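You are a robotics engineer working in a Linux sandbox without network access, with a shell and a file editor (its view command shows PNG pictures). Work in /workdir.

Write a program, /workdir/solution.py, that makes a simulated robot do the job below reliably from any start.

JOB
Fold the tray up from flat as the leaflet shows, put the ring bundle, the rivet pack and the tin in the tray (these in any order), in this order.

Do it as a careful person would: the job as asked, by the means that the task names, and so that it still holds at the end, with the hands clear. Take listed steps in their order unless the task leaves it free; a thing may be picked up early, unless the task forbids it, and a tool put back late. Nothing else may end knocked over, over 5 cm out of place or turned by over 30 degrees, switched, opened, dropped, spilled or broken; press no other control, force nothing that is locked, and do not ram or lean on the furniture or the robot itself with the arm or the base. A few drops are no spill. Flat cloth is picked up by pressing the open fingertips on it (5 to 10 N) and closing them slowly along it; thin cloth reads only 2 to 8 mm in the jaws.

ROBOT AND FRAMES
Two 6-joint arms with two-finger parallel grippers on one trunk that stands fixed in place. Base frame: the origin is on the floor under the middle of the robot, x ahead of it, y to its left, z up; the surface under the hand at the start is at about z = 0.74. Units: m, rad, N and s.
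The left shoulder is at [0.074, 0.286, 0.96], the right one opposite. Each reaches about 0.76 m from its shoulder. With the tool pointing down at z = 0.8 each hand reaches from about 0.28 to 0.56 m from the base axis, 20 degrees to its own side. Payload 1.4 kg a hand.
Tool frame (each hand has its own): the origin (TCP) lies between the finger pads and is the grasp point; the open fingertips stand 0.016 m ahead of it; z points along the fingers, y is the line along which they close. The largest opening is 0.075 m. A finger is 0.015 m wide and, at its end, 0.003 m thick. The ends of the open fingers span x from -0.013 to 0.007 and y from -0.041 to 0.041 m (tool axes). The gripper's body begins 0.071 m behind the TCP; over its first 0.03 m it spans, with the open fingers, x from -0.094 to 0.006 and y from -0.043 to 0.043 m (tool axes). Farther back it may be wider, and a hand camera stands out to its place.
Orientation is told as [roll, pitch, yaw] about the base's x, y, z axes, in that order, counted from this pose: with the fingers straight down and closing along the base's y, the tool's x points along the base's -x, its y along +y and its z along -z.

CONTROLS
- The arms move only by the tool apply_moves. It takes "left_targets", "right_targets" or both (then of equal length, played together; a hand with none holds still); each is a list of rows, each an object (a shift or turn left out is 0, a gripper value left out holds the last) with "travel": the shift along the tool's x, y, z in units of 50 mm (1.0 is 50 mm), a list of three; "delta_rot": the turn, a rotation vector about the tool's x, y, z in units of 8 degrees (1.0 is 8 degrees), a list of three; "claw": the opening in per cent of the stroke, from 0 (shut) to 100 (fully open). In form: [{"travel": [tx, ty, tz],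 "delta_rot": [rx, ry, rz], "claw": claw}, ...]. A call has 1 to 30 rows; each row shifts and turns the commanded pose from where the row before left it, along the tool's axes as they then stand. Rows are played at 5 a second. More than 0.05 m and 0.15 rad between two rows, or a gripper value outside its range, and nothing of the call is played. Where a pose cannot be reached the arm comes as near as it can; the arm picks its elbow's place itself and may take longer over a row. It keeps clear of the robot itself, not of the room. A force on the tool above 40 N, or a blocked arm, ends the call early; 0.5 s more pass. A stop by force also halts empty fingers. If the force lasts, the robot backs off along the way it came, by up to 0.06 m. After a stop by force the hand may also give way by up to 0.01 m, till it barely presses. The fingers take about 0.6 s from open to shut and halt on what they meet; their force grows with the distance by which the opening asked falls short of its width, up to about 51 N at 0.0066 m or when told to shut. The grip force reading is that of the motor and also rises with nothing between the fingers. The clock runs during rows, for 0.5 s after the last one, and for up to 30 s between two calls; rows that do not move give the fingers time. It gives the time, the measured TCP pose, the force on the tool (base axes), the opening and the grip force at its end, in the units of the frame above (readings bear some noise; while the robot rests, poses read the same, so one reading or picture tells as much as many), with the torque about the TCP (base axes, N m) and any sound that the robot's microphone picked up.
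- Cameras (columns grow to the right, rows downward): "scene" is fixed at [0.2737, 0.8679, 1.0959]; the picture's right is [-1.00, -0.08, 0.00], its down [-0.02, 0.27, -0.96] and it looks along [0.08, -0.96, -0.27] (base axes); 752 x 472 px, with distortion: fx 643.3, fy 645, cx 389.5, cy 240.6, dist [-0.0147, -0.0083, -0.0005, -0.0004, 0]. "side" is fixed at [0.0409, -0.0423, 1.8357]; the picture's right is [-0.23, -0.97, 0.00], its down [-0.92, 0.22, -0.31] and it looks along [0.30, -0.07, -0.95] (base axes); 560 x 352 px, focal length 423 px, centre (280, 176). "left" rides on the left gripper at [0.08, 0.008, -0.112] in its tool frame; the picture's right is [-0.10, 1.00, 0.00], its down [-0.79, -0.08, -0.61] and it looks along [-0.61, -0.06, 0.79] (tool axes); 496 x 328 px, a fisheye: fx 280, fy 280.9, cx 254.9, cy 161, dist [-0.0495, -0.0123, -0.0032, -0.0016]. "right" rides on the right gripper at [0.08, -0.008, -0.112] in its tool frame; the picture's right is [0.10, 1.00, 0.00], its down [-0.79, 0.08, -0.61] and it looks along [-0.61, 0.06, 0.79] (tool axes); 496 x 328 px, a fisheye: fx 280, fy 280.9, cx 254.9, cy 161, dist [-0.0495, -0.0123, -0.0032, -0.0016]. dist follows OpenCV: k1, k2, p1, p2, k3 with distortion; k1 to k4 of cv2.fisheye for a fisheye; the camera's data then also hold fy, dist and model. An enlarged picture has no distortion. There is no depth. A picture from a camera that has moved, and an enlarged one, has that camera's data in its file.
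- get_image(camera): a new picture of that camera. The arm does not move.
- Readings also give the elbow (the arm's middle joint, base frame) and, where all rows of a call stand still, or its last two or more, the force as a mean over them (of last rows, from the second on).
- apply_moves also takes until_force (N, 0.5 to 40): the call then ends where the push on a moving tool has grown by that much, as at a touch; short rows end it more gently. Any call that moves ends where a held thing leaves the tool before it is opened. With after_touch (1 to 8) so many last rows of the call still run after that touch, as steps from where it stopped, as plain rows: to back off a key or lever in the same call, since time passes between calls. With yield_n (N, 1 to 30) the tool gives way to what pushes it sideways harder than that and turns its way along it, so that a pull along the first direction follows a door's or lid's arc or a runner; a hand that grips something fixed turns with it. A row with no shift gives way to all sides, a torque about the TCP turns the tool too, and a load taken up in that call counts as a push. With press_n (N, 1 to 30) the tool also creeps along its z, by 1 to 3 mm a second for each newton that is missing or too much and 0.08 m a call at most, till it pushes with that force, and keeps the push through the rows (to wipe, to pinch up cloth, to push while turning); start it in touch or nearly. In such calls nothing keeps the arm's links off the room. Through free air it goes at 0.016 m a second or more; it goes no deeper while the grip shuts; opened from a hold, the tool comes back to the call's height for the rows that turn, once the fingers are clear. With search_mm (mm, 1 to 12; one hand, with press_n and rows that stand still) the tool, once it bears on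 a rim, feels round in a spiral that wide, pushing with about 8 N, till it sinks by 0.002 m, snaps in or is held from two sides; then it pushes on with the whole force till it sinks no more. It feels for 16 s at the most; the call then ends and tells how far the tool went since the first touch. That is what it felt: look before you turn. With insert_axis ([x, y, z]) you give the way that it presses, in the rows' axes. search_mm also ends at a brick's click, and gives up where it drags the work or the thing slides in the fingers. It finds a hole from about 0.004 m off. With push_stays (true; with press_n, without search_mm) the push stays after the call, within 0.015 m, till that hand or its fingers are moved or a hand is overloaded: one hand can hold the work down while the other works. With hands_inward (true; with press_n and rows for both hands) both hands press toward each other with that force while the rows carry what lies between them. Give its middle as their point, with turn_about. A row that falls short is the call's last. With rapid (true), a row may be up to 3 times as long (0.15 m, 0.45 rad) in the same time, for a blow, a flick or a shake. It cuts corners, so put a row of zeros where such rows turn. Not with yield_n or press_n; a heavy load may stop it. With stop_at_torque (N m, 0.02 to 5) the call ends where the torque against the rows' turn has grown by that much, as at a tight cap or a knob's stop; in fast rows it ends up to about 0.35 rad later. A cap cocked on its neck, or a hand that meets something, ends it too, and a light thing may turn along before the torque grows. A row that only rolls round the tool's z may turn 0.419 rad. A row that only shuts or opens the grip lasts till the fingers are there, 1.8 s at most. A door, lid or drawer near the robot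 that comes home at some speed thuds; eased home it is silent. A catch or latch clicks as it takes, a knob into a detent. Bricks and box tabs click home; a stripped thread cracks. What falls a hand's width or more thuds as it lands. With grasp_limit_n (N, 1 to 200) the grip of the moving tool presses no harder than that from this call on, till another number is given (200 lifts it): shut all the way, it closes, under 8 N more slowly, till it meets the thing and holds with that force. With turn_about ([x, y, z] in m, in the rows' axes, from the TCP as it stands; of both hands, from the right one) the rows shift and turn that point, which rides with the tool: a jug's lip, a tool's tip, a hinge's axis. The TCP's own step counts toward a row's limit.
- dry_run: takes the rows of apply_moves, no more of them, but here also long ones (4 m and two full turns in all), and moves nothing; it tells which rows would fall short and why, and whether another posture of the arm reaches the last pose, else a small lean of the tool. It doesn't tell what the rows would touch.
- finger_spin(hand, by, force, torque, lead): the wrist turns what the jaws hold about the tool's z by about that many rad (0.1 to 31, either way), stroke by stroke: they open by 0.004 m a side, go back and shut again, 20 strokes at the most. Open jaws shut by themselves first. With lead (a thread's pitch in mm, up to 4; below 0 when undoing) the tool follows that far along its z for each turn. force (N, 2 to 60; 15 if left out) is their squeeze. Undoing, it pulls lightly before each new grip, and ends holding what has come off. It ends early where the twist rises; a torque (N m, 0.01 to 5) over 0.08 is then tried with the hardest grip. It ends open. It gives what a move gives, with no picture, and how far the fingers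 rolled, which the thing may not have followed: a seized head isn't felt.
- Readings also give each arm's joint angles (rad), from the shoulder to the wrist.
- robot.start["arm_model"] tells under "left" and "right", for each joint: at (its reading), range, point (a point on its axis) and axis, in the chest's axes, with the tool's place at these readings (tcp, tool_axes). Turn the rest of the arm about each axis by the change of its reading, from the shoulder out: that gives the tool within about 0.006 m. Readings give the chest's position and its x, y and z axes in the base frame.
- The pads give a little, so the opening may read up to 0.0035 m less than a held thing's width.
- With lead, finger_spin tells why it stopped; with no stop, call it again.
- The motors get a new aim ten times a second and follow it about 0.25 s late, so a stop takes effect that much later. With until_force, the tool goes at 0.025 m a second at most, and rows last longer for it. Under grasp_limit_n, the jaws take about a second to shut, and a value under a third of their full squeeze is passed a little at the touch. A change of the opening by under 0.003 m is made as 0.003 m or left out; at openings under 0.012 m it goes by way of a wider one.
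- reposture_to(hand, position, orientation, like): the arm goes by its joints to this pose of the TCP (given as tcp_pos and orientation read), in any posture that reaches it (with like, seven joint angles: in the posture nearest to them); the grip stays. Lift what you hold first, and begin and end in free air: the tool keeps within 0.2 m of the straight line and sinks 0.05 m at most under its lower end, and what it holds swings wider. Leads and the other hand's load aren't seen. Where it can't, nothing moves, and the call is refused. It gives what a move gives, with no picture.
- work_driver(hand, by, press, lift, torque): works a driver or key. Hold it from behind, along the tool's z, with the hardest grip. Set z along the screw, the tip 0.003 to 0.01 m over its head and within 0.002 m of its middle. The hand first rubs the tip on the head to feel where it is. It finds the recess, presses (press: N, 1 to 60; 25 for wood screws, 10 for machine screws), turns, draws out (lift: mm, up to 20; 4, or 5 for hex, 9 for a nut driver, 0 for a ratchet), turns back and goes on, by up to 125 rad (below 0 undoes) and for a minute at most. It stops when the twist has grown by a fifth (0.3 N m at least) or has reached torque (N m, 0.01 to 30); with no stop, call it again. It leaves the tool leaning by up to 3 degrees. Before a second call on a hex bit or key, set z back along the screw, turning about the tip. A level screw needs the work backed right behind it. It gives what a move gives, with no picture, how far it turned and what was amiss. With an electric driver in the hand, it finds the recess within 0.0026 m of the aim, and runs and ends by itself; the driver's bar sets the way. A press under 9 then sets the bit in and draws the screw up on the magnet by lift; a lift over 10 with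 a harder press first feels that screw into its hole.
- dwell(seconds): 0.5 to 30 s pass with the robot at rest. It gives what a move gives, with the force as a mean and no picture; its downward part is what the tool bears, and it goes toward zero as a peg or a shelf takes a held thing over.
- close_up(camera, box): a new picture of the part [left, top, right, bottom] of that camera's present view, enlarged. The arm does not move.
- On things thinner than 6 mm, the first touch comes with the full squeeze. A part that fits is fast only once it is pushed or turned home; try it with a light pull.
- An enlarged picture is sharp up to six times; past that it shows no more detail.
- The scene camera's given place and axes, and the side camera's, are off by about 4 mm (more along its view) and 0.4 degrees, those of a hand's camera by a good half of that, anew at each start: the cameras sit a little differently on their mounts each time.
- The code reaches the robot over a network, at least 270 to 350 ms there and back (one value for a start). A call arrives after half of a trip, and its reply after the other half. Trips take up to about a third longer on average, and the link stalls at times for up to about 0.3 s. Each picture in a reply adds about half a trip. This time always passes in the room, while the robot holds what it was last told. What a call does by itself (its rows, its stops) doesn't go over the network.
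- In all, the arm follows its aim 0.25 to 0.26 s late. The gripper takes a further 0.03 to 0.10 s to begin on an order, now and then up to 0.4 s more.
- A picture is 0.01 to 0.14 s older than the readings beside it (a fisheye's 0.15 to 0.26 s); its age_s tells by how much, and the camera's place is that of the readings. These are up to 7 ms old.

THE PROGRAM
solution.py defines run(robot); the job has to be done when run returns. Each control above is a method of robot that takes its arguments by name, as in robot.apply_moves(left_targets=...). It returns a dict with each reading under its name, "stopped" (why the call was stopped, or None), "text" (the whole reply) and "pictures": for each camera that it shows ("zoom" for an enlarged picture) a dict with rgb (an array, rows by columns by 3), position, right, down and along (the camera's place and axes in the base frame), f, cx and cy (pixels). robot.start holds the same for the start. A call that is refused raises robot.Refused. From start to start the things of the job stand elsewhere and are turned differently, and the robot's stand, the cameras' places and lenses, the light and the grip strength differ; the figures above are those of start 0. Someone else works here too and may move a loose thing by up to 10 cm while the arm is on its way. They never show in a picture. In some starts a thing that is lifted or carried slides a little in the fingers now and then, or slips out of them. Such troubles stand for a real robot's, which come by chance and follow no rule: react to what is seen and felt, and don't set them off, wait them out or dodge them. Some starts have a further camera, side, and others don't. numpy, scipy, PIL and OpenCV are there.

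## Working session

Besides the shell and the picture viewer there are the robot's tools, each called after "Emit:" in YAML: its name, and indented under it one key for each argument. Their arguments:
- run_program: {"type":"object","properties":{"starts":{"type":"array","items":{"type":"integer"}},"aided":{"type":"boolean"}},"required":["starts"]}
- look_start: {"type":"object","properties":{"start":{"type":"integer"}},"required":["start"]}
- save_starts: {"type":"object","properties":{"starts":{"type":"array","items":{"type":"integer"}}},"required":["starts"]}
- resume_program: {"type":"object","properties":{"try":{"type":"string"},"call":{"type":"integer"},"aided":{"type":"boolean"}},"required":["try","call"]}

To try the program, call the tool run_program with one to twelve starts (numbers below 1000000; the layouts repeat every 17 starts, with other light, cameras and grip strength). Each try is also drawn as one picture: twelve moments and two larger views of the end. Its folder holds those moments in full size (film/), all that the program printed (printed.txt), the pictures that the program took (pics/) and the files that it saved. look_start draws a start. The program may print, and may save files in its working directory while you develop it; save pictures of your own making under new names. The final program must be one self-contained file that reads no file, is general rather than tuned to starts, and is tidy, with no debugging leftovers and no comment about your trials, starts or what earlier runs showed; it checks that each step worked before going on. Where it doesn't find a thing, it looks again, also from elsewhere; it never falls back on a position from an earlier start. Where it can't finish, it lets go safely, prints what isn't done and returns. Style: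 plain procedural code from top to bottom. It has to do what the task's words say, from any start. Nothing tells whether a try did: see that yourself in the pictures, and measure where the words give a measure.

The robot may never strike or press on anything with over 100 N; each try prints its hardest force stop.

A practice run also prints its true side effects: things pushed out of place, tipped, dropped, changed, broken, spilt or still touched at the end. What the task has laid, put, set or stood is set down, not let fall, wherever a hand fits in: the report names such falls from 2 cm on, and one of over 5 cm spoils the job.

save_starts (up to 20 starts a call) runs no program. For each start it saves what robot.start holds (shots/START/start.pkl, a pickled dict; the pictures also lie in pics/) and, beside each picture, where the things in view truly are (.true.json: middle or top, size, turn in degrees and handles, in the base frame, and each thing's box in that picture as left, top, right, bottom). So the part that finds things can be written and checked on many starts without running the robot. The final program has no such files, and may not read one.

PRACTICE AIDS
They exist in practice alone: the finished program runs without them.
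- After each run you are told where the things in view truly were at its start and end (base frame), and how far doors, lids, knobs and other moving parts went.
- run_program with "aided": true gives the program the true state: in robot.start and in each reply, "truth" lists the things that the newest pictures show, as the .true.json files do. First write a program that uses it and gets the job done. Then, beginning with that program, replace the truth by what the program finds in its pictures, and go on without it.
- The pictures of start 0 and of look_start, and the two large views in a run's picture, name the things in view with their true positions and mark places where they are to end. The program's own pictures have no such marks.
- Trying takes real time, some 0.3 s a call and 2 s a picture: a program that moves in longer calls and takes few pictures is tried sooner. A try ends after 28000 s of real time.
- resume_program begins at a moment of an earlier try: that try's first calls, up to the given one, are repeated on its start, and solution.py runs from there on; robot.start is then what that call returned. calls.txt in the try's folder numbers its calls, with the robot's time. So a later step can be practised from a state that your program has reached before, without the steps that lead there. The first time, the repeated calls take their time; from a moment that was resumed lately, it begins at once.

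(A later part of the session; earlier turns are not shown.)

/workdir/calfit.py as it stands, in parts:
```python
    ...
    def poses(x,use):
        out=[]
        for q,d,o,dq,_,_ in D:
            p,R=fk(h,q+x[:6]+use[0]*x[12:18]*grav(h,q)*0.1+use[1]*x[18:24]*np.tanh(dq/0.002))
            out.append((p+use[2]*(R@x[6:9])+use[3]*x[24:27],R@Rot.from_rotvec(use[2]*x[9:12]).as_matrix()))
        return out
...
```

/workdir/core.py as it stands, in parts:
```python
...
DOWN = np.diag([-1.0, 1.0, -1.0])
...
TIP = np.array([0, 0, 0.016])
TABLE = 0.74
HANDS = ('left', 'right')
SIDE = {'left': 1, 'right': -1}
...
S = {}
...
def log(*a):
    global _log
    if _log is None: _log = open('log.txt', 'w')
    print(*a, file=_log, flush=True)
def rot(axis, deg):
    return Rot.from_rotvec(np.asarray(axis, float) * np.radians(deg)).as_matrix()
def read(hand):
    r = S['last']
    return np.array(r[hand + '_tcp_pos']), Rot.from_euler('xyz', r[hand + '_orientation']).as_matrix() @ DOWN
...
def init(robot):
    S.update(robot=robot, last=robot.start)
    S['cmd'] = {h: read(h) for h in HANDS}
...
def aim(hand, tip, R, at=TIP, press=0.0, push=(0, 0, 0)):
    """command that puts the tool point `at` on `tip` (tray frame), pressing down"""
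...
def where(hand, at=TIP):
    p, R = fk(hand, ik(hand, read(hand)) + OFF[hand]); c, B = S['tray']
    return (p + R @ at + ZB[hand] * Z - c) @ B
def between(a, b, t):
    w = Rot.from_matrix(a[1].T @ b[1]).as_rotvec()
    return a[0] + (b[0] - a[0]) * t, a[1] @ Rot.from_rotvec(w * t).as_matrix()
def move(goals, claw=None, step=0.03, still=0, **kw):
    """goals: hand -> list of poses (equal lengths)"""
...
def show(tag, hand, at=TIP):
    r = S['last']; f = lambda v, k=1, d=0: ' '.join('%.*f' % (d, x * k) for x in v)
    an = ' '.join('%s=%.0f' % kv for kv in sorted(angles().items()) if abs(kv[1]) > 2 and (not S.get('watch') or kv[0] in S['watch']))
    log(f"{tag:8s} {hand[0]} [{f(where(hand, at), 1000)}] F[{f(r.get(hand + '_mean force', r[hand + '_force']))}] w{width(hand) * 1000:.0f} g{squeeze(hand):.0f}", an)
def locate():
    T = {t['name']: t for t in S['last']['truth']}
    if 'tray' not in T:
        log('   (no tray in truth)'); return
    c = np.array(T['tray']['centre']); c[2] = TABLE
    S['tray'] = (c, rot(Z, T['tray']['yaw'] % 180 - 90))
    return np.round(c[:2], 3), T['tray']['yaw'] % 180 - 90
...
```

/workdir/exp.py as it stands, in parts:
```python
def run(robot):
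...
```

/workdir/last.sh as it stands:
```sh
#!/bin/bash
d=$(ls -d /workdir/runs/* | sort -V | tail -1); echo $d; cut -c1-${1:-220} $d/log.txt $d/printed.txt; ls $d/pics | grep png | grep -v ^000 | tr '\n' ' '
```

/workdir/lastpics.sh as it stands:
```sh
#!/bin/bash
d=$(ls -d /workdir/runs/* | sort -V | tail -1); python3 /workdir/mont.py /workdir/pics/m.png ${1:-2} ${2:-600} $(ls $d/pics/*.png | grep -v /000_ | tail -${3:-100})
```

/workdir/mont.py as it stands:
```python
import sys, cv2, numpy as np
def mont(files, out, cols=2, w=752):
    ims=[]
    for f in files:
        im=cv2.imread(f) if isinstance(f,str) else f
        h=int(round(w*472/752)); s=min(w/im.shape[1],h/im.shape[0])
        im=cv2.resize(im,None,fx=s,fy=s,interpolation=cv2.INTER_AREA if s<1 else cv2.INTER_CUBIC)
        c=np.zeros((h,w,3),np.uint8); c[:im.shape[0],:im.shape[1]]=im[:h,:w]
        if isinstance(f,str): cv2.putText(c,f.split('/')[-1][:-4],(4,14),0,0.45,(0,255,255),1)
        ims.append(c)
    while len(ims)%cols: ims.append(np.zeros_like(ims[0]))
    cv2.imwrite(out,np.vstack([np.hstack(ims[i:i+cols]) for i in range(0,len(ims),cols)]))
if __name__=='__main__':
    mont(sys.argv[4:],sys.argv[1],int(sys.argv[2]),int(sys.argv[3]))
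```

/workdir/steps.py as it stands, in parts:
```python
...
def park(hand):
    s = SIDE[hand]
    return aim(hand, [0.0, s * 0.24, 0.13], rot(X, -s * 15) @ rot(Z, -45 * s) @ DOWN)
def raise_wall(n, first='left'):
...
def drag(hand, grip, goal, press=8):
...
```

Emit:
run_program:
  starts: [0]
  aided: true

```text
start 0: the program ran to its end; ended at 8 s after 8 calls; force stops 0; side effects: none; picture: runs/025_start0/film.png
truly, at the start (base frame, m): tray middle [0.313, -0.029, 0.741], turned 92.0 degrees; ring bundle middle [0.479, 0.303, 0.761], turned 171.0 degrees; tray inside top [0.309, -0.029, 0.742], turned 92.0 degrees; rivet pack middle [0.542, -0.419, 0.756], turned 128.0 degrees; tin middle [0.258, -0.441, 0.756], turned -117.0 degrees; tray right outer wall middle [0.308, 0.098, 0.741], turned to 0.0 degrees (shut 90.0, open 0.0); tray right back ear middle [0.218, 0.096, 0.741], turned to 0.0 degrees (shut 90.0, open 0.0); tray back wall middle [0.221, -0.032, 0.741], turned to 0.0 degrees (shut 90.0, open 0.0); tray right wall top middle [0.307, 0.126, 0.741], turned to 0.0 degrees (shut 90.0, open 0.0); tray right inner wall middle [0.306, 0.154, 0.741], turned to 0.0 degrees (shut 90.0, open 0.0); tray right front ear middle [0.399, 0.102, 0.741], turned to 0.0 degrees (shut 90.0, open 0.0); tray front wall middle [0.405, -0.026, 0.741], turned to 0.0 degrees (shut 90.0, open 0.0); tray left wall top middle [0.318, -0.184, 0.741], turned to 0.0 degrees (shut 90.0, open 0.0); tray left outer wall middle [0.317, -0.156, 0.741], turned to 0.0 degrees (shut 90.0, open 0.0); tray left inner wall middle [0.319, -0.212, 0.741], turned to 0.0 degrees (shut 90.0, open 0.0); tray left back ear middle [0.226, -0.16, 0.741], turned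 to 0.0 degrees (shut 90.0, open 0.0)
truly, at the end (base frame, m): tray middle [0.313, -0.029, 0.741], turned 92.0 degrees; ring bundle middle [0.479, 0.303, 0.761], turned 171.0 degrees; tray inside top [0.309, -0.029, 0.742], turned 92.0 degrees; rivet pack middle [0.542, -0.419, 0.756], turned 128.0 degrees; tin middle [0.258, -0.441, 0.756], turned -117.0 degrees; tray right back ear middle [0.218, 0.096, 0.741], turned to 0.0 degrees (shut 90.0, open 0.0); tray left back ear middle [0.226, -0.16, 0.741], turned to 0.0 degrees (shut 90.0, open 0.0); tray left outer wall middle [0.317, -0.156, 0.741], turned to 0.0 degrees (shut 90.0, open 0.0); tray left wall top middle [0.318, -0.184, 0.741], turned to 0.0 degrees (shut 90.0, open 0.0); tray right outer wall middle [0.308, 0.098, 0.741], turned to 0.0 degrees (shut 90.0, open 0.0); tray right wall top middle [0.307, 0.126, 0.741], turned to 0.0 degrees (shut 90.0, open 0.0); tray left inner wall middle [0.319, -0.212, 0.741], turned to 0.0 degrees (shut 90.0, open 0.0); tray right inner wall middle [0.306, 0.154, 0.741], turned to 0.0 degrees (shut 90.0, open 0.0); tray back wall middle [0.221, -0.032, 0.741], turned to 0.0 degrees (shut 90.0, open 0.0); tray left front ear middle [0.407, -0.153, 0.741], turned to 0.0 degrees (shut 90.0, open 0.0); tray right front ear middle [0.399, 0.102, 0.741], turned to 0.0 degrees (shut 90.0, open 0.0)
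truly, parts that move: tray right outer wall turns from 90 (shut) to 0 (open) degrees: 0 at the start, 0 to 0 on the way, 0 at the end; tray right back ear turns from 90 (shut) to 0 (open) degrees: 0 at the start, 0 to 0 on the way, 0 at the end; tray back wall turns from 90 (shut) to 0 (open) degrees: 0 at the start, 0 to 0 on the way, 0 at the end; tray right wall top turns from 90 (shut) to 0 (open) degrees: 0 at the start, 0 to 0 on the way, 0 at the end; tray right inner wall turns from 90 (shut) to 0 (open) degrees: 0 at the start, 0 to 0 on the way, 0 at the end; tray right front ear turns from 90 (shut) to 0 (open) degrees: 0 at the start, 0 to 0 on the way, 0 at the end; tray front wall turns from 90 (shut) to 0 (open) degrees: 0 at the start, 0 to 0 on the way, 0 at the end; tray left wall top turns from 90 (shut) to 0 (open) degrees: 0 at the start, 0 to 0 on the way, 0 at the end
```

```bash
cd /workdir; ./last.sh 500; ./lastpics.sh 2 700
```

```text
/workdir/runs/025_start0
(array([ 0.313, -0.029]), 2.0)
   TEXT left joints allow a turn about the tool's z of: [1.571, -2.618] | right joints allow a turn about the tool's z of: [2.967, -1.396]
park     l [2 239 130] F[-1 0 -0] w75 g0 
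park     r [-0 -240 131] F[-0 0 2] w75 g0 
   TEXT left joints allow a turn about the tool's z of: [0.175, -2.793] | right joints allow a turn about the tool's z of: [2.967, -0.873]
1        l [-87 138 88] F[2 -2 1] w75 g0 
[0.904, 0.038, 0.0, 2.353, 0.583, 1.445, -0.602]
1        r [-85 -141 87] F[2 1 1] w75 g0 
[0.422, -0.218, 0.0, 2.583, 0.592, 1.112, -1.035]
   DRY left hand would fall short: row 1, 2, 3, 4, 5, 6, 7 (row 1: the arm would meet the robot's body; short by 0.004 m and 0.0 rad; no clear posture reaches the last pose from here; it does with the tool turned by [-0.017, 0.262, -0.052] rad about the base axes) | right hand would fall short: row 4, 5, 6, 7 (row 4: the arm would meet the robot's body; short by 0.012 m and 0.0 rad; no clear posture reache
   TEXT left hand out of reach, approached as far as the arm can: row 1 (row 1: the arm would meet the robot's body; short by 0.006 m and 0.0 rad) | left joints allow a turn about the tool's z of: [0.0, -2.793] | right joints allow a turn about the tool's z of: [2.967, -0.524]
2        l [-87 135 82] F[-2 4 -1] w75 g0 
[0.916, 0.068, 0.0, 2.353, 0.557, 1.45, -0.593]
2        r [-86 -132 77] F[1 -2 2] w75 g0 
[0.471, -0.185, 0.0, 2.608, 0.508, 1.126, -0.986]
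008_side.png 009_scene.png 
```

View /workdir/pics/m.png

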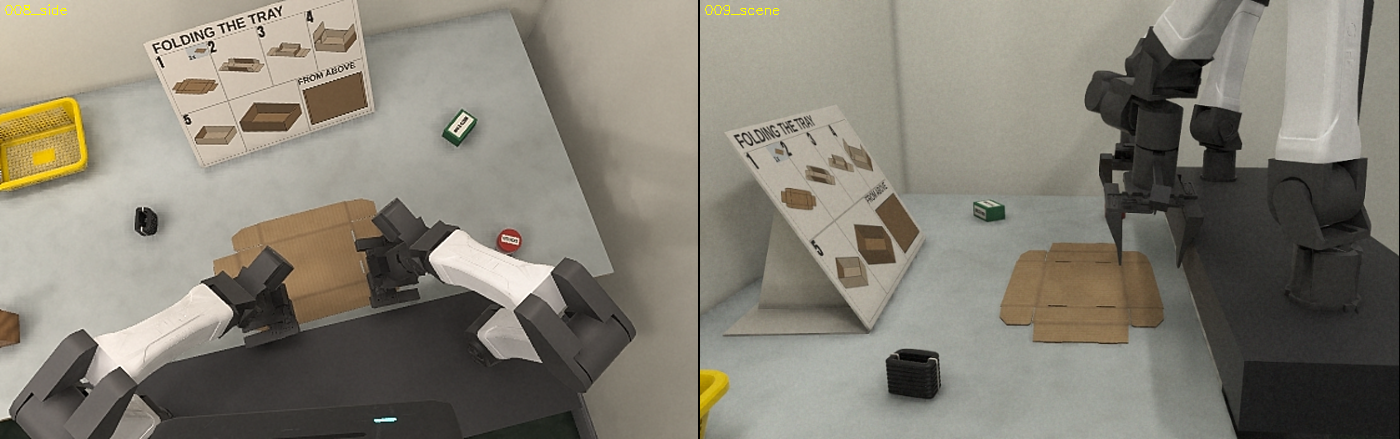

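```bash
cd /workdir && cat core.py steps.py exp.py mk.sh last.sh lastpics.sh
```

```text
import numpy as np, cv2, pickle
from scipy.spatial.transform import Rotation as Rot
np.set_printoptions(precision=4, suppress=True, linewidth=200)
DOWN = np.diag([-1.0, 1.0, -1.0])
X, Y, Z = np.eye(3)
TIP = np.array([0, 0, 0.016])
TABLE = 0.74
HANDS = ('left', 'right')
SIDE = {'left': 1, 'right': -1}
OTHER = {'left': 'right', 'right': 'left'}
LOW = np.array([-2.583, -1.536, 0.35, -1.536, 0.035, -2.059])
HIGH = np.array([3.019, 2.059, 3.054, 1.536, 3.107, 2.059])
STIFF = np.array([80.0, 80, 80, 11, 11, 10])
S = {}
OFF = {'right': np.radians([1.1, -1.9, 2.0, -3.1, 1.3, -4.8]), 'left': np.radians([1.0, 0.5, -0.4, -0.3, 2.8, -0.3])}
ZB = {'right': -0.003, 'left': 0.003}
_log = None
def log(*a):
    global _log
    if _log is None: _log = open('log.txt', 'w')
    print(*a, file=_log, flush=True)
def rot(axis, deg):
    return Rot.from_rotvec(np.asarray(axis, float) * np.radians(deg)).as_matrix()
def read(hand):
    r = S['last']
    return np.array(r[hand + '_tcp_pos']), Rot.from_euler('xyz', r[hand + '_orientation']).as_matrix() @ DOWN
def width(hand): return S['last'][hand + '_grip_width']
def squeeze(hand): return S['last'][hand + '_grasp_force']
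def init(robot):
    S.update(robot=robot, last=robot.start)
    S['cmd'] = {h: read(h) for h in HANDS}
def ik(hand, pose):
    p, R = pose
    s = -SIDE[hand]
    w = p + R @ [-0.044, 0, -0.166] - [0.06, -0.3 * s, 0.96]
    az = np.arctan2(w[1], w[0])
    e = np.array([np.cos(az), np.sin(az), 0]); n = np.array([-e[1], e[0], 0])
    a = R[:, 2]
    side = np.arcsin(np.clip(a @ n, -1, 1))
    pitch = np.arctan2(a @ e, a[2]) % (2 * np.pi)
    r = w @ e - 0.02 - 0.074 * np.sin(pitch); z = w[2] - 0.074 * np.cos(pitch)
    c = (r * r + z * z - 0.264 ** 2 - 0.2522 ** 2) / (2 * 0.264 * 0.2522)
    bend = np.arccos(np.clip(c, -1, 1))
    q2 = np.arctan2(r, z) - np.arctan2(0.2522 * np.sin(bend), 0.264 + 0.2522 * np.cos(bend))
    q3 = bend + 0.24
    x0 = np.cos(pitch) * e - np.sin(pitch) * Z
    q6 = np.arctan2(np.cross(x0, R[:, 0]) @ a, x0 @ R[:, 0])
    return np.array([az * s, q2, q3, pitch - q2 - q3, np.pi / 2 - side * s, q6 * s])
def fk(hand, q):
    s = -SIDE[hand]
    az = q[0] * s; pitch = q[1] + q[2] + q[3]; side = (np.pi / 2 - q[4]) * s
    e = np.array([np.cos(az), np.sin(az), 0]); n = np.array([-e[1], e[0], 0])
    arm = lambda t: np.sin(t) * e + np.cos(t) * Z
    w = np.array([0.06, -0.3 * s, 0.96]) + 0.02 * e + 0.264 * arm(q[1]) + 0.2522 * arm(q[1] + q[2] - 0.24) + 0.074 * arm(pitch)
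    a = np.cos(side) * arm(pitch) + np.sin(side) * n
    x0 = arm(pitch + np.pi / 2)
    x = np.cos(q[5] * s) * x0 + np.sin(q[5] * s) * np.cross(a, x0)
    R = np.column_stack([x, np.cross(a, x), a])
    return w - R @ [-0.044, 0, -0.166], R
def margin(hand, pose):
    q = ik(hand, pose)
    return min((q - LOW).min(), (HIGH - q).min())
def aim(hand, tip, R, at=TIP, press=0.0, push=(0, 0, 0)):
    """command that puts the tool point `at` on `tip` (tray frame), pressing down"""
    c, B = S['tray']
    R = B @ R
    pose = (c + B @ np.asarray(tip, float) - R @ at - ZB[hand] * Z, R)
    q = ik(hand, pose) - OFF[hand]
    if min((q - LOW).min(), (HIGH - q).min()) < 0.03: log('!!! reach', hand, np.round(q, 2), np.round(tip, 3))
    if press:
        p0, R0 = fk(hand, q); tau = np.zeros(6)
        for i in range(6):
            p, Q = fk(hand, q + 1e-5 * np.eye(6)[i])
            tau[i] = (p + Q @ at - p0 - R0 @ at) @ (B @ push - press * Z) / 1e-5
        q = q + tau / STIFF
    return fk(hand, q)
def where(hand, at=TIP):
    p, R = fk(hand, ik(hand, read(hand)) + OFF[hand]); c, B = S['tray']
    return (p + R @ at + ZB[hand] * Z - c) @ B
def between(a, b, t):
    w = Rot.from_matrix(a[1].T @ b[1]).as_rotvec()
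    return a[0] + (b[0] - a[0]) * t, a[1] @ Rot.from_rotvec(w * t).as_matrix()
def move(goals, claw=None, step=0.03, still=0, **kw):
    """goals: hand -> list of poses (equal lengths)"""
    at = {h: S['cmd'][h] for h in goals}; rows = {h: [] for h in goals}; poses = {h: [] for h in goals}
    for k in range(max(len(g) for g in goals.values())):
        to = {h: g[min(k, len(g) - 1)] if len(g) else at[h] for h, g in goals.items()}
        n = max(max(np.linalg.norm(to[h][0] - at[h][0]) / step, Rot.from_matrix(at[h][1].T @ to[h][1]).magnitude() / min(0.12, step * 6)) for h in goals)
        n = max(int(np.ceil(n - 1e-6)), 1)
        for h in goals: poses[h] += [between(at[h], to[h], (i + 1) / n) for i in range(n)]
        at = to
    for h in goals:
        poses[h] += [at[h]] * still
        a = S['cmd'][h]
        for b in poses[h]:
            row = {'travel': (a[1].T @ (b[0] - a[0]) / 0.05).tolist(), 'delta_rot': (Rot.from_matrix(a[1].T @ b[1]).as_rotvec() / np.radians(8)).tolist()}
            if claw and h in claw: row['claw'] = float(np.clip(claw[h] / 0.075 * 100, 0, 100))
            rows[h].append(row); a = b
    for i in range(0, len(rows[h]), 30):
        if S.get('dry'):
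            t = S['robot'].dry_run(**{h + '_targets': r[i:i + 30] for h, r in rows.items()})['text']
            if not t.startswith('every row'): log('   DRY', t[:400].replace('\n', ' | '))
        S['last'] = S['robot'].apply_moves(**{h + '_targets': r[i:i + 30] for h, r in rows.items()}, **kw)
        extra = [l for l in S['last']['text'].split('\n') if not l.startswith(('left_', 'right_', 'clock', 'chest', 'stopped', 'truth'))]
        if extra: log('   TEXT', ' | '.join(extra)[:300])
        S['calls'] = S.get('calls', 0) + 1
        if S['last']['stopped']:
            log('   STOP', S['last']['stopped'][:100])
            for h in (HANDS if 'blocked' in S['last']['stopped'] else goals): S['cmd'][h] = read(h)
            return False
    S['cmd'].update(at)
    return True
def go(hand, poses, claw=None, **kw):
    return move({hand: poses}, None if claw is None else {hand: claw}, **kw)
def angles():
    out = {}
    for t in S['last'].get('truth', []):
        if 'now' in t: out[''.join(w[0] for w in t['name'].split()[1:])] = t['now']
    return out
def show(tag, hand, at=TIP):
    r = S['last']; f = lambda v, k=1, d=0: ' '.join('%.*f' % (d, x * k) for x in v)
    an = ' '.join('%s=%.0f' % kv for kv in sorted(angles().items()) if abs(kv[1]) > 2 and (not S.get('watch') or kv[0] in S['watch']))
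    log(f"{tag:8s} {hand[0]} [{f(where(hand, at), 1000)}] F[{f(r.get(hand + '_mean force', r[hand + '_force']))}] w{width(hand) * 1000:.0f} g{squeeze(hand):.0f}", an)
def locate():
    T = {t['name']: t for t in S['last']['truth']}
    if 'tray' not in T:
        log('   (no tray in truth)'); return
    c = np.array(T['tray']['centre']); c[2] = TABLE
    S['tray'] = (c, rot(Z, T['tray']['yaw'] % 180 - 90))
    return np.round(c[:2], 3), T['tray']['yaw'] % 180 - 90
def project(p, X):
    c = (np.asarray(X) - p['position']) @ np.column_stack([p['right'], p['down'], p['along']])
    return np.array([c[0] / c[2] * p['f'] + p['cx'], c[1] / c[2] * p['f'] + p['cy']])
def peek(x, size=0.3, cam='scene'):
    if cam not in S: S[cam] = S['robot'].start.get('pictures', {}).get(cam) or S['robot'].get_image(camera=cam)['pictures'][cam]
    p = S[cam]; x = S['tray'][0] + S['tray'][1] @ x; c = project(p, x); r = size / 2 * p['f'] / np.linalg.norm(x - p['position'])
    H, W = p['rgb'].shape[:2]
    S['robot'].close_up(camera=cam, box=[int(max(c[0] - r, 0)), int(max(c[1] - r * 0.63, 0)), int(min(c[0] + r, W)), int(min(c[1] + r * 0.63, H))])
CREASE, EDGE = 0.066, 0.1185
def across(hand, lean=0, tilt=0):
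    """jaws across the long walls; lean toward the hand's own end, tilt toward -x"""
    s = SIDE[hand]
    return rot(Y, -tilt) @ rot(X, -s * lean) @ rot(Z, -90 * s) @ DOWN
def finger(hand, toward, w):
    """tip of the finger on the side `toward` (+-1 in x) of a hand held `across`"""
    return np.array([0.002, toward * SIDE[hand] * (w / 2 + 0.0015), 0.016])
def park(hand):
    s = SIDE[hand]
    return aim(hand, [0.0, s * 0.24, 0.13], rot(X, -s * 15) @ rot(Z, -45 * s) @ DOWN)
def raise_wall(n, first='left'):
    second = OTHER[first]
    lean = {first: 10, second: 28}
    R = lambda h, t: across(h, lean[h], n * t)
    A = lambda h, w=None: finger(h, -n, width(h) if w is None else w)
    B = lambda h, w: finger(h, n, w - 0.003)
    M = np.array([0.002, 0, 0.016])
    y = {h: SIDE[h] * 0.082 for h in HANDS}
    mid = {h: np.array([n * (EDGE + 0.005 - 0.0375), y[h], 0.001]) for h in HANDS}
    move({h: [aim(h, mid[h] + [0, SIDE[h] * 0.06, 0.085], R(h, -2), M)] for h in HANDS}, {h: 0.075 for h in HANDS})
    move({h: [aim(h, mid[h] + 0.012 * Z, R(h, -2), M)] for h in HANDS}, step=0.015, still=1)
    go(first, [aim(first, mid[first], R(first, -2), M), aim(first, mid[first] - n * 0.018 * X, R(first, -2), finger(first, -n, 0.033), 18)], step=0.008, still=1); show('down', first, A(first))
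    go(first, [], 0, grasp_limit_n=9, still=5); show('bite', first, A(first))
    b = np.array([n * (EDGE + 0.005 - 0.0765), y[second], 0.002])
    go(second, [aim(second, b + 0.008 * Z, R(second, -1), A(second)), aim(second, b, R(second, -1), A(second)), aim(second, b, R(second, -1), A(second), 20)], step=0.008); show('down', second, A(second))
    a = where(first, A(first)); floor = a[2]; a[2] = 0.002
    go(first, [aim(first, a, R(first, t), A(first), 18) for t in (0, 2.5)]); show('lift', first, A(first))
    go(second, [], 0, grasp_limit_n=9, still=4); show('bite', second, A(second))
    b = where(second, A(second)); b[2] = 0.002
    e = lambda deg, h=0.016: np.array([n * (CREASE + 0.0525 * np.cos(np.radians(deg))), y[first], floor + max(0.0525 * np.sin(np.radians(deg)) - h, 0)])
    go(first, [aim(first, e(0) + n * 0.005 * X + 0.002 * Z, R(first, 0), B(first, 0.075))], 0.075, step=0.015); show('open', first, A(first))
    go(second, [aim(second, b, R(second, t), A(second), 20) for t in (2, 5, 8, 11)]); show('tilt', second, A(second))
    go(first, [aim(first, e(20), R(first, 0), B(first, 0.036))], 0.036, grasp_limit_n=40, step=0.008, still=1); show('wedge', first, A(first))
    go(second, [aim(second, b + 0.003 * Z, R(second, 11), A(second, 0.075))], 0.075, step=0.015); show('open', second, A(second))
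    for deg, w in ((22, 0.028), (28, 0.021), (35, 0.015), (42, 0.009), (50, 0.005)):
        go(first, [aim(first, e(deg) if deg < 40 else np.r_[n * (CREASE + 2 * w), e(38)[1:]], R(first, 0), B(first, w))], w, step=0.008); show('close', first, A(first))
    go(second, [aim(second, b + 0.08 * Z, R(second, 0), A(second, 0.075)), park(second)]); log(locate())
    a = np.array([n * (CREASE - 0.003), y[first], floor])
    go(first, [aim(first, a, R(first, 0), A(first, 0.009)), aim(first, a, R(first, 0), A(first, 0.009), 4)], 0.009, step=0.008); show('sink', first, A(first))
    go(first, [aim(first, a, R(first, t), A(first, 0.005), 4) for t in (12, 24, 36)], 0.005, step=0.015, still=2); show('over', first, A(first))
    go(first, [aim(first, a, R(first, t), A(first, 0.005), 4) for t in (24, 12, 0)], step=0.02)
    go(first, [aim(first, a + [-n * 0.003, 0, 0.008], R(first, 0), A(first, 0.03))], 0.03, still=1); show('rest', first, A(first))
    go(first, [aim(first, a + [0, 0, 0.085], R(first, 0), A(first, 0.03)), park(first)]); show('up', first, A(first))
def drag(hand, grip, goal, press=8):
    R = rot(Z, 0) @ DOWN
    go(hand, [aim(hand, grip + 0.06 * Z, R), aim(hand, grip + 0.012 * Z, R)], 0.075, still=1)
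    go(hand, [aim(hand, grip, R), aim(hand, grip, R, TIP, press)], step=0.008, still=1); show('press', hand)
    start = S['tray']; poses = []
    for t in np.linspace(0.1, 1, 10):
        S['tray'] = between(start, goal, t); poses.append(aim(hand, grip, R, TIP, press))
    go(hand, poses, step=0.01, still=3); show('dragged', hand)
    log(locate()); show('rel', hand)
    p = where(hand); S['tray'] = S['tray']
    go(hand, [aim(hand, p + 0.01 * Z, goal[1] @ S['tray'][1].T @ R), aim(hand, p + 0.08 * Z, R)]); log(locate())

def drag2(grips, goal, press=8):
    R = {h: rot(Z, -30 * SIDE[h]) @ DOWN for h in grips}; B0 = S['tray'][1]
    move({h: [aim(h, g + 0.06 * Z, R[h]), aim(h, g + 0.012 * Z, R[h])] for h, g in grips.items()}, {h: 0.015 for h in grips}, still=1)
    move({h: [aim(h, g, R[h]), aim(h, g, R[h], TIP, press)] for h, g in grips.items()}, step=0.008, still=1)
    for h in grips: show('press', h)
    start = S['tray']; poses = {h: [] for h in grips}
    for t in np.linspace(0.1, 1, 10):
        S['tray'] = between(start, goal, t)
        for h, g in grips.items(): poses[h].append(aim(h, g, R[h], TIP, press))
    move(poses, step=0.01, still=3)
    for h in grips: show('dragged', h)
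    log(locate())
    for h in grips: show('rel', h)
    p = {h: where(h) for h in grips}
    move({h: [aim(h, p[h] + 0.01 * Z, R[h]), aim(h, p[h] + 0.06 * Z, R[h])] for h in grips}); log(locate())
def run(robot):
    init(robot); log(locate()); S['dry']=1
    move({h: [park(h)] for h in HANDS})
    for h in HANDS: show('park',h)
    n=-1; lean={'left':10,'right':28}
    R = lambda h, t: across(h, lean[h], n * t); M = np.array([0.002, 0, 0.016])
    mid = {h: np.array([n * (EDGE + 0.005 - 0.0375), SIDE[h] * 0.082, 0.001]) for h in HANDS}
    move({h: [aim(h, mid[h] + [0, SIDE[h] * 0.06, 0.085], R(h, -2), M)] for h in HANDS}, {h: 0.075 for h in HANDS})
    for h in HANDS: show('1',h); log(S['last'][h+'_joint angles'])
    move({h: [aim(h, mid[h] + 0.012 * Z, R(h, -2), M)] for h in HANDS}, step=0.015, still=1)
    for h in HANDS: show('2',h); log(S['last'][h+'_joint angles'])
    robot.get_image(camera='side'); robot.get_image(camera='scene')
#!/bin/bash
cd /workdir; cat core.py steps.py exp.py > solution.py; python3 -m py_compile solution.py
#!/bin/bash
d=$(ls -d /workdir/runs/* | sort -V | tail -1); echo $d; cut -c1-${1:-220} $d/log.txt $d/printed.txt; ls $d/pics | grep png | grep -v ^000 | tr '\n' ' '
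#!/bin/bash
d=$(ls -d /workdir/runs/* | sort -V | tail -1); python3 /workdir/mont.py /workdir/pics/m.png ${1:-2} ${2:-600} $(ls $d/pics/*.png | grep -v /000_ | tail -${3:-100})
```

View /workdir/start0/pics/000_scene.png

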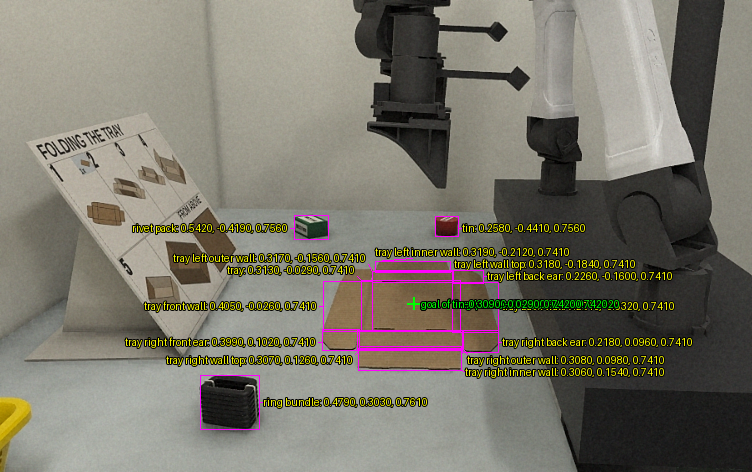

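View /workdir/start0/pics/000_side.png

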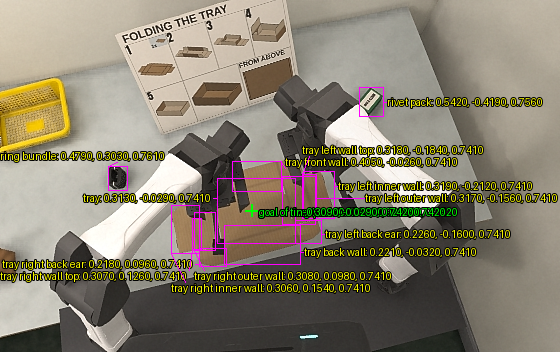

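```bash
cd /workdir && python3 - <<'E'
s=open('core.py').read()
old=s[s.index("        extra = [l for l"):s.index("    S['cmd'].update(at)")]
new='''        S['calls'] = S.get('calls', 0) + 1
        short = [l for l in S['last']['text'].split('\\n') if 'out of reach' in l]
        if S['last']['stopped'] or short:
            why = S['last']['stopped'] or short[0]
            log('   STOP', why[:200])
            for h in (HANDS if 'blocked' in why else goals): S['cmd'][h] = read(h)
            return False
'''
s=s.replace(old,new)
open('core.py','w').write(s)
s=open('steps.py').read()
s=s[:s.index('def drag(')]+'''def drag(grips, goal, press=6):
    R = {h: rot(Z, -30 * SIDE[h]) @ DOWN for h in grips}
    move({h: [aim(h, g + 0.06 * Z, R[h]), aim(h, g + 0.012 * Z, R[h])] for h, g in grips.items()}, {h: 0.03 for h in grips}, still=1)
    move({h: [aim(h, g, R[h]), aim(h, g, R[h], TIP, press)] for h, g in grips.items()}, step=0.008, still=1)
    for h in grips: show('press', h)
    start = S['tray']; poses = {h: [] for h in grips}
    for t in np.linspace(0.1, 1, 10):
        S['tray'] = between(start, goal, t)
        for h, g in grips.items():
            way = (goal[0] + goal[1] @ g - start[0] - start[1] @ g) @ S['tray'][1]
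            poses[h].append(aim(h, g, R[h], TIP, press, 0.4 * press * way / np.linalg.norm(way)))
    move(poses, step=0.01, still=2)
    for h in grips: show('dragged', h)
    log(locate())
    p = {h: where(h) for h in grips}
    move({h: [aim(h, p[h], R[h], TIP, press), aim(h, p[h] + 0.01 * Z, R[h]), aim(h, p[h] + 0.06 * Z, R[h])] for h in grips}); log(locate())
'''
open('steps.py','w').write(s)
open('exp.py','w').write('''def run(robot):
    init(robot); log(locate())
    move({h: [park(h)] for h in HANDS})
    drag({h: SIDE[h] * 0.127 * Y for h in HANDS}, (np.array([0.355, 0, TABLE]), np.eye(3)))
    move({h: [park(h)] for h in HANDS}); log(locate(), S['calls'])
    raise_wall(-1); log(locate(), S['calls'])
    raise_wall(1); log(locate(), S['calls'])
''')
E
./mk.sh
```

```text
(no output)
```

Emit:
run_program:
  starts: [0]
  aided: true

```text
start 0: the program ran to its end; ended at 120 s after 50 calls; force stops 0; side effects: none; picture: runs/026_start0/film.png
truly, at the start (base frame, m): tray middle [0.313, -0.029, 0.741], turned 92.0 degrees; ring bundle middle [0.479, 0.303, 0.761], turned 171.0 degrees; tray inside top [0.309, -0.029, 0.742], turned 92.0 degrees; rivet pack middle [0.542, -0.419, 0.756], turned 128.0 degrees; tin middle [0.258, -0.441, 0.756], turned -117.0 degrees; tray right outer wall middle [0.308, 0.098, 0.741], turned to 0.0 degrees (shut 90.0, open 0.0); tray right back ear middle [0.218, 0.096, 0.741], turned to 0.0 degrees (shut 90.0, open 0.0); tray back wall middle [0.221, -0.032, 0.741], turned to 0.0 degrees (shut 90.0, open 0.0); tray right wall top middle [0.307, 0.126, 0.741], turned to 0.0 degrees (shut 90.0, open 0.0); tray right inner wall middle [0.306, 0.154, 0.741], turned to 0.0 degrees (shut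 90.0, open 0.0); tray right front ear middle [0.399, 0.102, 0.741], turned to 0.0 degrees (shut 90.0, open 0.0); tray front wall middle [0.405, -0.026, 0.741], turned to 0.0 degrees (shut 90.0, open 0.0); tray left wall top middle [0.318, -0.184, 0.741], turned to 0.0 degrees (shut 90.0, open 0.0); tray left outer wall middle [0.317, -0.156, 0.741], turned to 0.0 degrees (shut 90.0, open 0.0); tray left inner wall middle [0.319, -0.212, 0.741], turned to 0.0 degrees (shut 90.0, open 0.0); tray left back ear middle [0.226, -0.16, 0.741], turned to 0.0 degrees (shut 90.0, open 0.0)
truly, at the end (base frame, m): tray middle [0.363, 0.004, 0.741], turned 98.0 degrees; ring bundle middle [0.479, 0.303, 0.761], turned 171.0 degrees; tray inside top [0.359, 0.003, 0.742], turned 98.0 degrees; rivet pack middle [0.542, -0.419, 0.756], turned 128.0 degrees; tin middle [0.258, -0.441, 0.756], turned -117.0 degrees; tray right inner wall middle [0.338, 0.185, 0.741], turned to -0.0 degrees (shut 90.0, open 0.0); tray left inner wall middle [0.388, -0.178, 0.741], turned to -0.0 degrees (shut 90.0, open 0.0); tray right wall top middle [0.342, 0.158, 0.741], turned to 0.1 degrees (shut 90.0, open 0.0); tray left wall top middle [0.384, -0.15, 0.741], turned to 0.0 degrees (shut 90.0, open 0.0); tray right back ear middle [0.265, 0.119, 0.76], turned to -0.0 degrees (shut 90.0, open 0.0); tray left back ear middle [0.3, -0.134, 0.76], turned to -0.0 degrees (shut 90.0, open 0.0); tray right outer wall middle [0.346, 0.13, 0.741], turned to 0.0 degrees (shut 90.0, open 0.0); tray left outer wall middle [0.38, -0.122, 0.741], turned to 0.0 degrees (shut 90.0, open 0.0); tray left front ear middle [0.47, -0.11, 0.744], turned to 0.2 degrees (shut 90.0, open 0.0); tray right front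 ear middle [0.435, 0.143, 0.744], turned to 0.5 degrees (shut 90.0, open 0.0); tray back wall middle [0.282, -0.007, 0.761], turned to 51.4 degrees (shut 90.0, open 0.0)
truly, parts that move: tray right outer wall turns from 90 (shut) to 0 (open) degrees: 0 at the start, 0 to 0.5 on the way, 0 at the end; tray right back ear turns from 90 (shut) to 0 (open) degrees: 0 at the start, 0 to 0 on the way, -0 at the end; tray back wall turns from 90 (shut) to 0 (open) degrees: 0 at the start, 0 to 97.7 on the way, 51.4 at the end; tray right wall top turns from 90 (shut) to 0 (open) degrees: 0 at the start, 0 to 0.1 on the way, 0.1 at the end; tray right inner wall turns from 90 (shut) to 0 (open) degrees: 0 at the start, 0 to 0 on the way, -0 at the end; tray right front ear turns from 90 (shut) to 0 (open) degrees: 0 at the start, 0 to 0.6 on the way, 0.5 at the end; tray front wall turns from 90 (shut) to 0 (open) degrees: 0 at the start, 0 to 25 on the way, 6.1 at the end; tray left wall top turns from 90 (shut) to 0 (open) degrees: 0 at the start, 0 to 0 on the way, 0 at the end
```

```bash
cd /workdir && ./last.sh
```

```text
/workdir/runs/026_start0
(array([ 0.313, -0.029]), 2.0)
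press    l [0 127 3] F[-1 1 8] w30 g0 
press    r [1 -126 1] F[1 -1 7] w30 g0 
dragged  l [-2 128 3] F[-5 -1 8] w30 g0 
dragged  r [8 -123 3] F[-4 -4 7] w30 g0 
(array([0.356, 0.   ]), 2.0)
(array([0.356, 0.   ]), 3.0)
(array([0.356, 0.   ]), 3.0) 6
down     l [-49 82 3] F[4 -1 19] w74 g0 
bite     l [-57 83 3] F[-0 0 20] w61 g8 
down     r [-49 -85 1] F[-0 -1 20] w75 g0 
lift     l [-58 84 3] F[-4 2 19] w61 g7 bw=3
bite     r [-51 -86 0] F[1 -0 20] w72 g6 bw=3
open     l [-54 83 4] F[-0 -0 2] w74 g0 bw=3
tilt     r [-50 -85 1] F[-4 -0 19] w69 g8 bw=18
wedge    l [-75 81 8] F[1 -1 1] w37 g7 bw=22
open     r [-52 -81 5] F[0 1 -1] w75 g0 bw=22
close    l [-81 80 12] F[-1 1 5] w29 g9 bw=26
close    l [-83 80 17] F[1 -2 2] w23 g8 bw=32
close    l [-85 79 22] F[-4 4 5] w17 g18 bw=40
close    l [-80 79 30] F[-7 2 12] w11 g18 bw=54
   STOP stopped in row 1 (left hand): the held thing left the tool; the commanded pose is now the measured one
close    l [-65 79 36] F[0 0 1] w5 g5 bw=76
(array([0.362, 0.   ]), 4.0)
sink     l [-68 80 28] F[-8 3 25] w12 g26 bw=58
   STOP stopped in row 5 (left hand): the held thing left the tool; the commanded pose is now the measured one
over     l [-61 83 5] F[-1 -0 0] w5 g1 bw=98
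rest     l [-61 84 7] F[1 -0 -1] w30 g0 bw=53
up       l [9 253 124] F[-4 -1 -0] w30 g0 bw=52
(array([0.366, 0.006]), 5.0) 28
down     l [49 83 1] F[2 0 18] w74 g0 
bite     l [51 83 1] F[-0 0 18] w68 g5 
down     r [48 -81 3] F[0 2 21] w75 g0 
lift     l [54 83 2] F[4 -1 18] w66 g8 fw=6
bite     r [50 -81 3] F[-2 -1 21] w70 g9 fw=6
open     l [48 81 4] F[-4 2 1] w75 g0 fw=6
tilt     r [50 -80 3] F[1 -1 21] w68 g9 fw=22
wedge    l [78 80 9] F[-0 1 3] w36 g2 fw=25
open     r [52 -77 7] F[-1 -2 1] w75 g0 fw=10
close    l [86 80 6] F[-1 -0 2] w28 g0 bw=52 fw=6
close    l [90 81 8] F[-1 0 -0] w21 g0 bw=52 fw=6
close    l [91 82 9] F[1 1 -1] w15 g0 bw=52 fw=6
close    l [74 82 14] F[7 -3 -2] w8 g0 fw=6
close    l [70 84 14] F[2 0 0] w4 g0 fw=6
(array([0.36 , 0.002]), 9.0)
sink     l [69 82 3] F[2 -1 5] w9 g0 bw=52 fw=6
over     l [68 82 4] F[1 -0 5] w5 g0 bw=52 fw=6
rest     l [60 81 11] F[1 0 -1] w30 g0 bw=51 fw=6
up       l [-13 230 129] F[6 -1 -0] w30 g0 bw=51
(array([0.363, 0.004]), 8.0) 50
```

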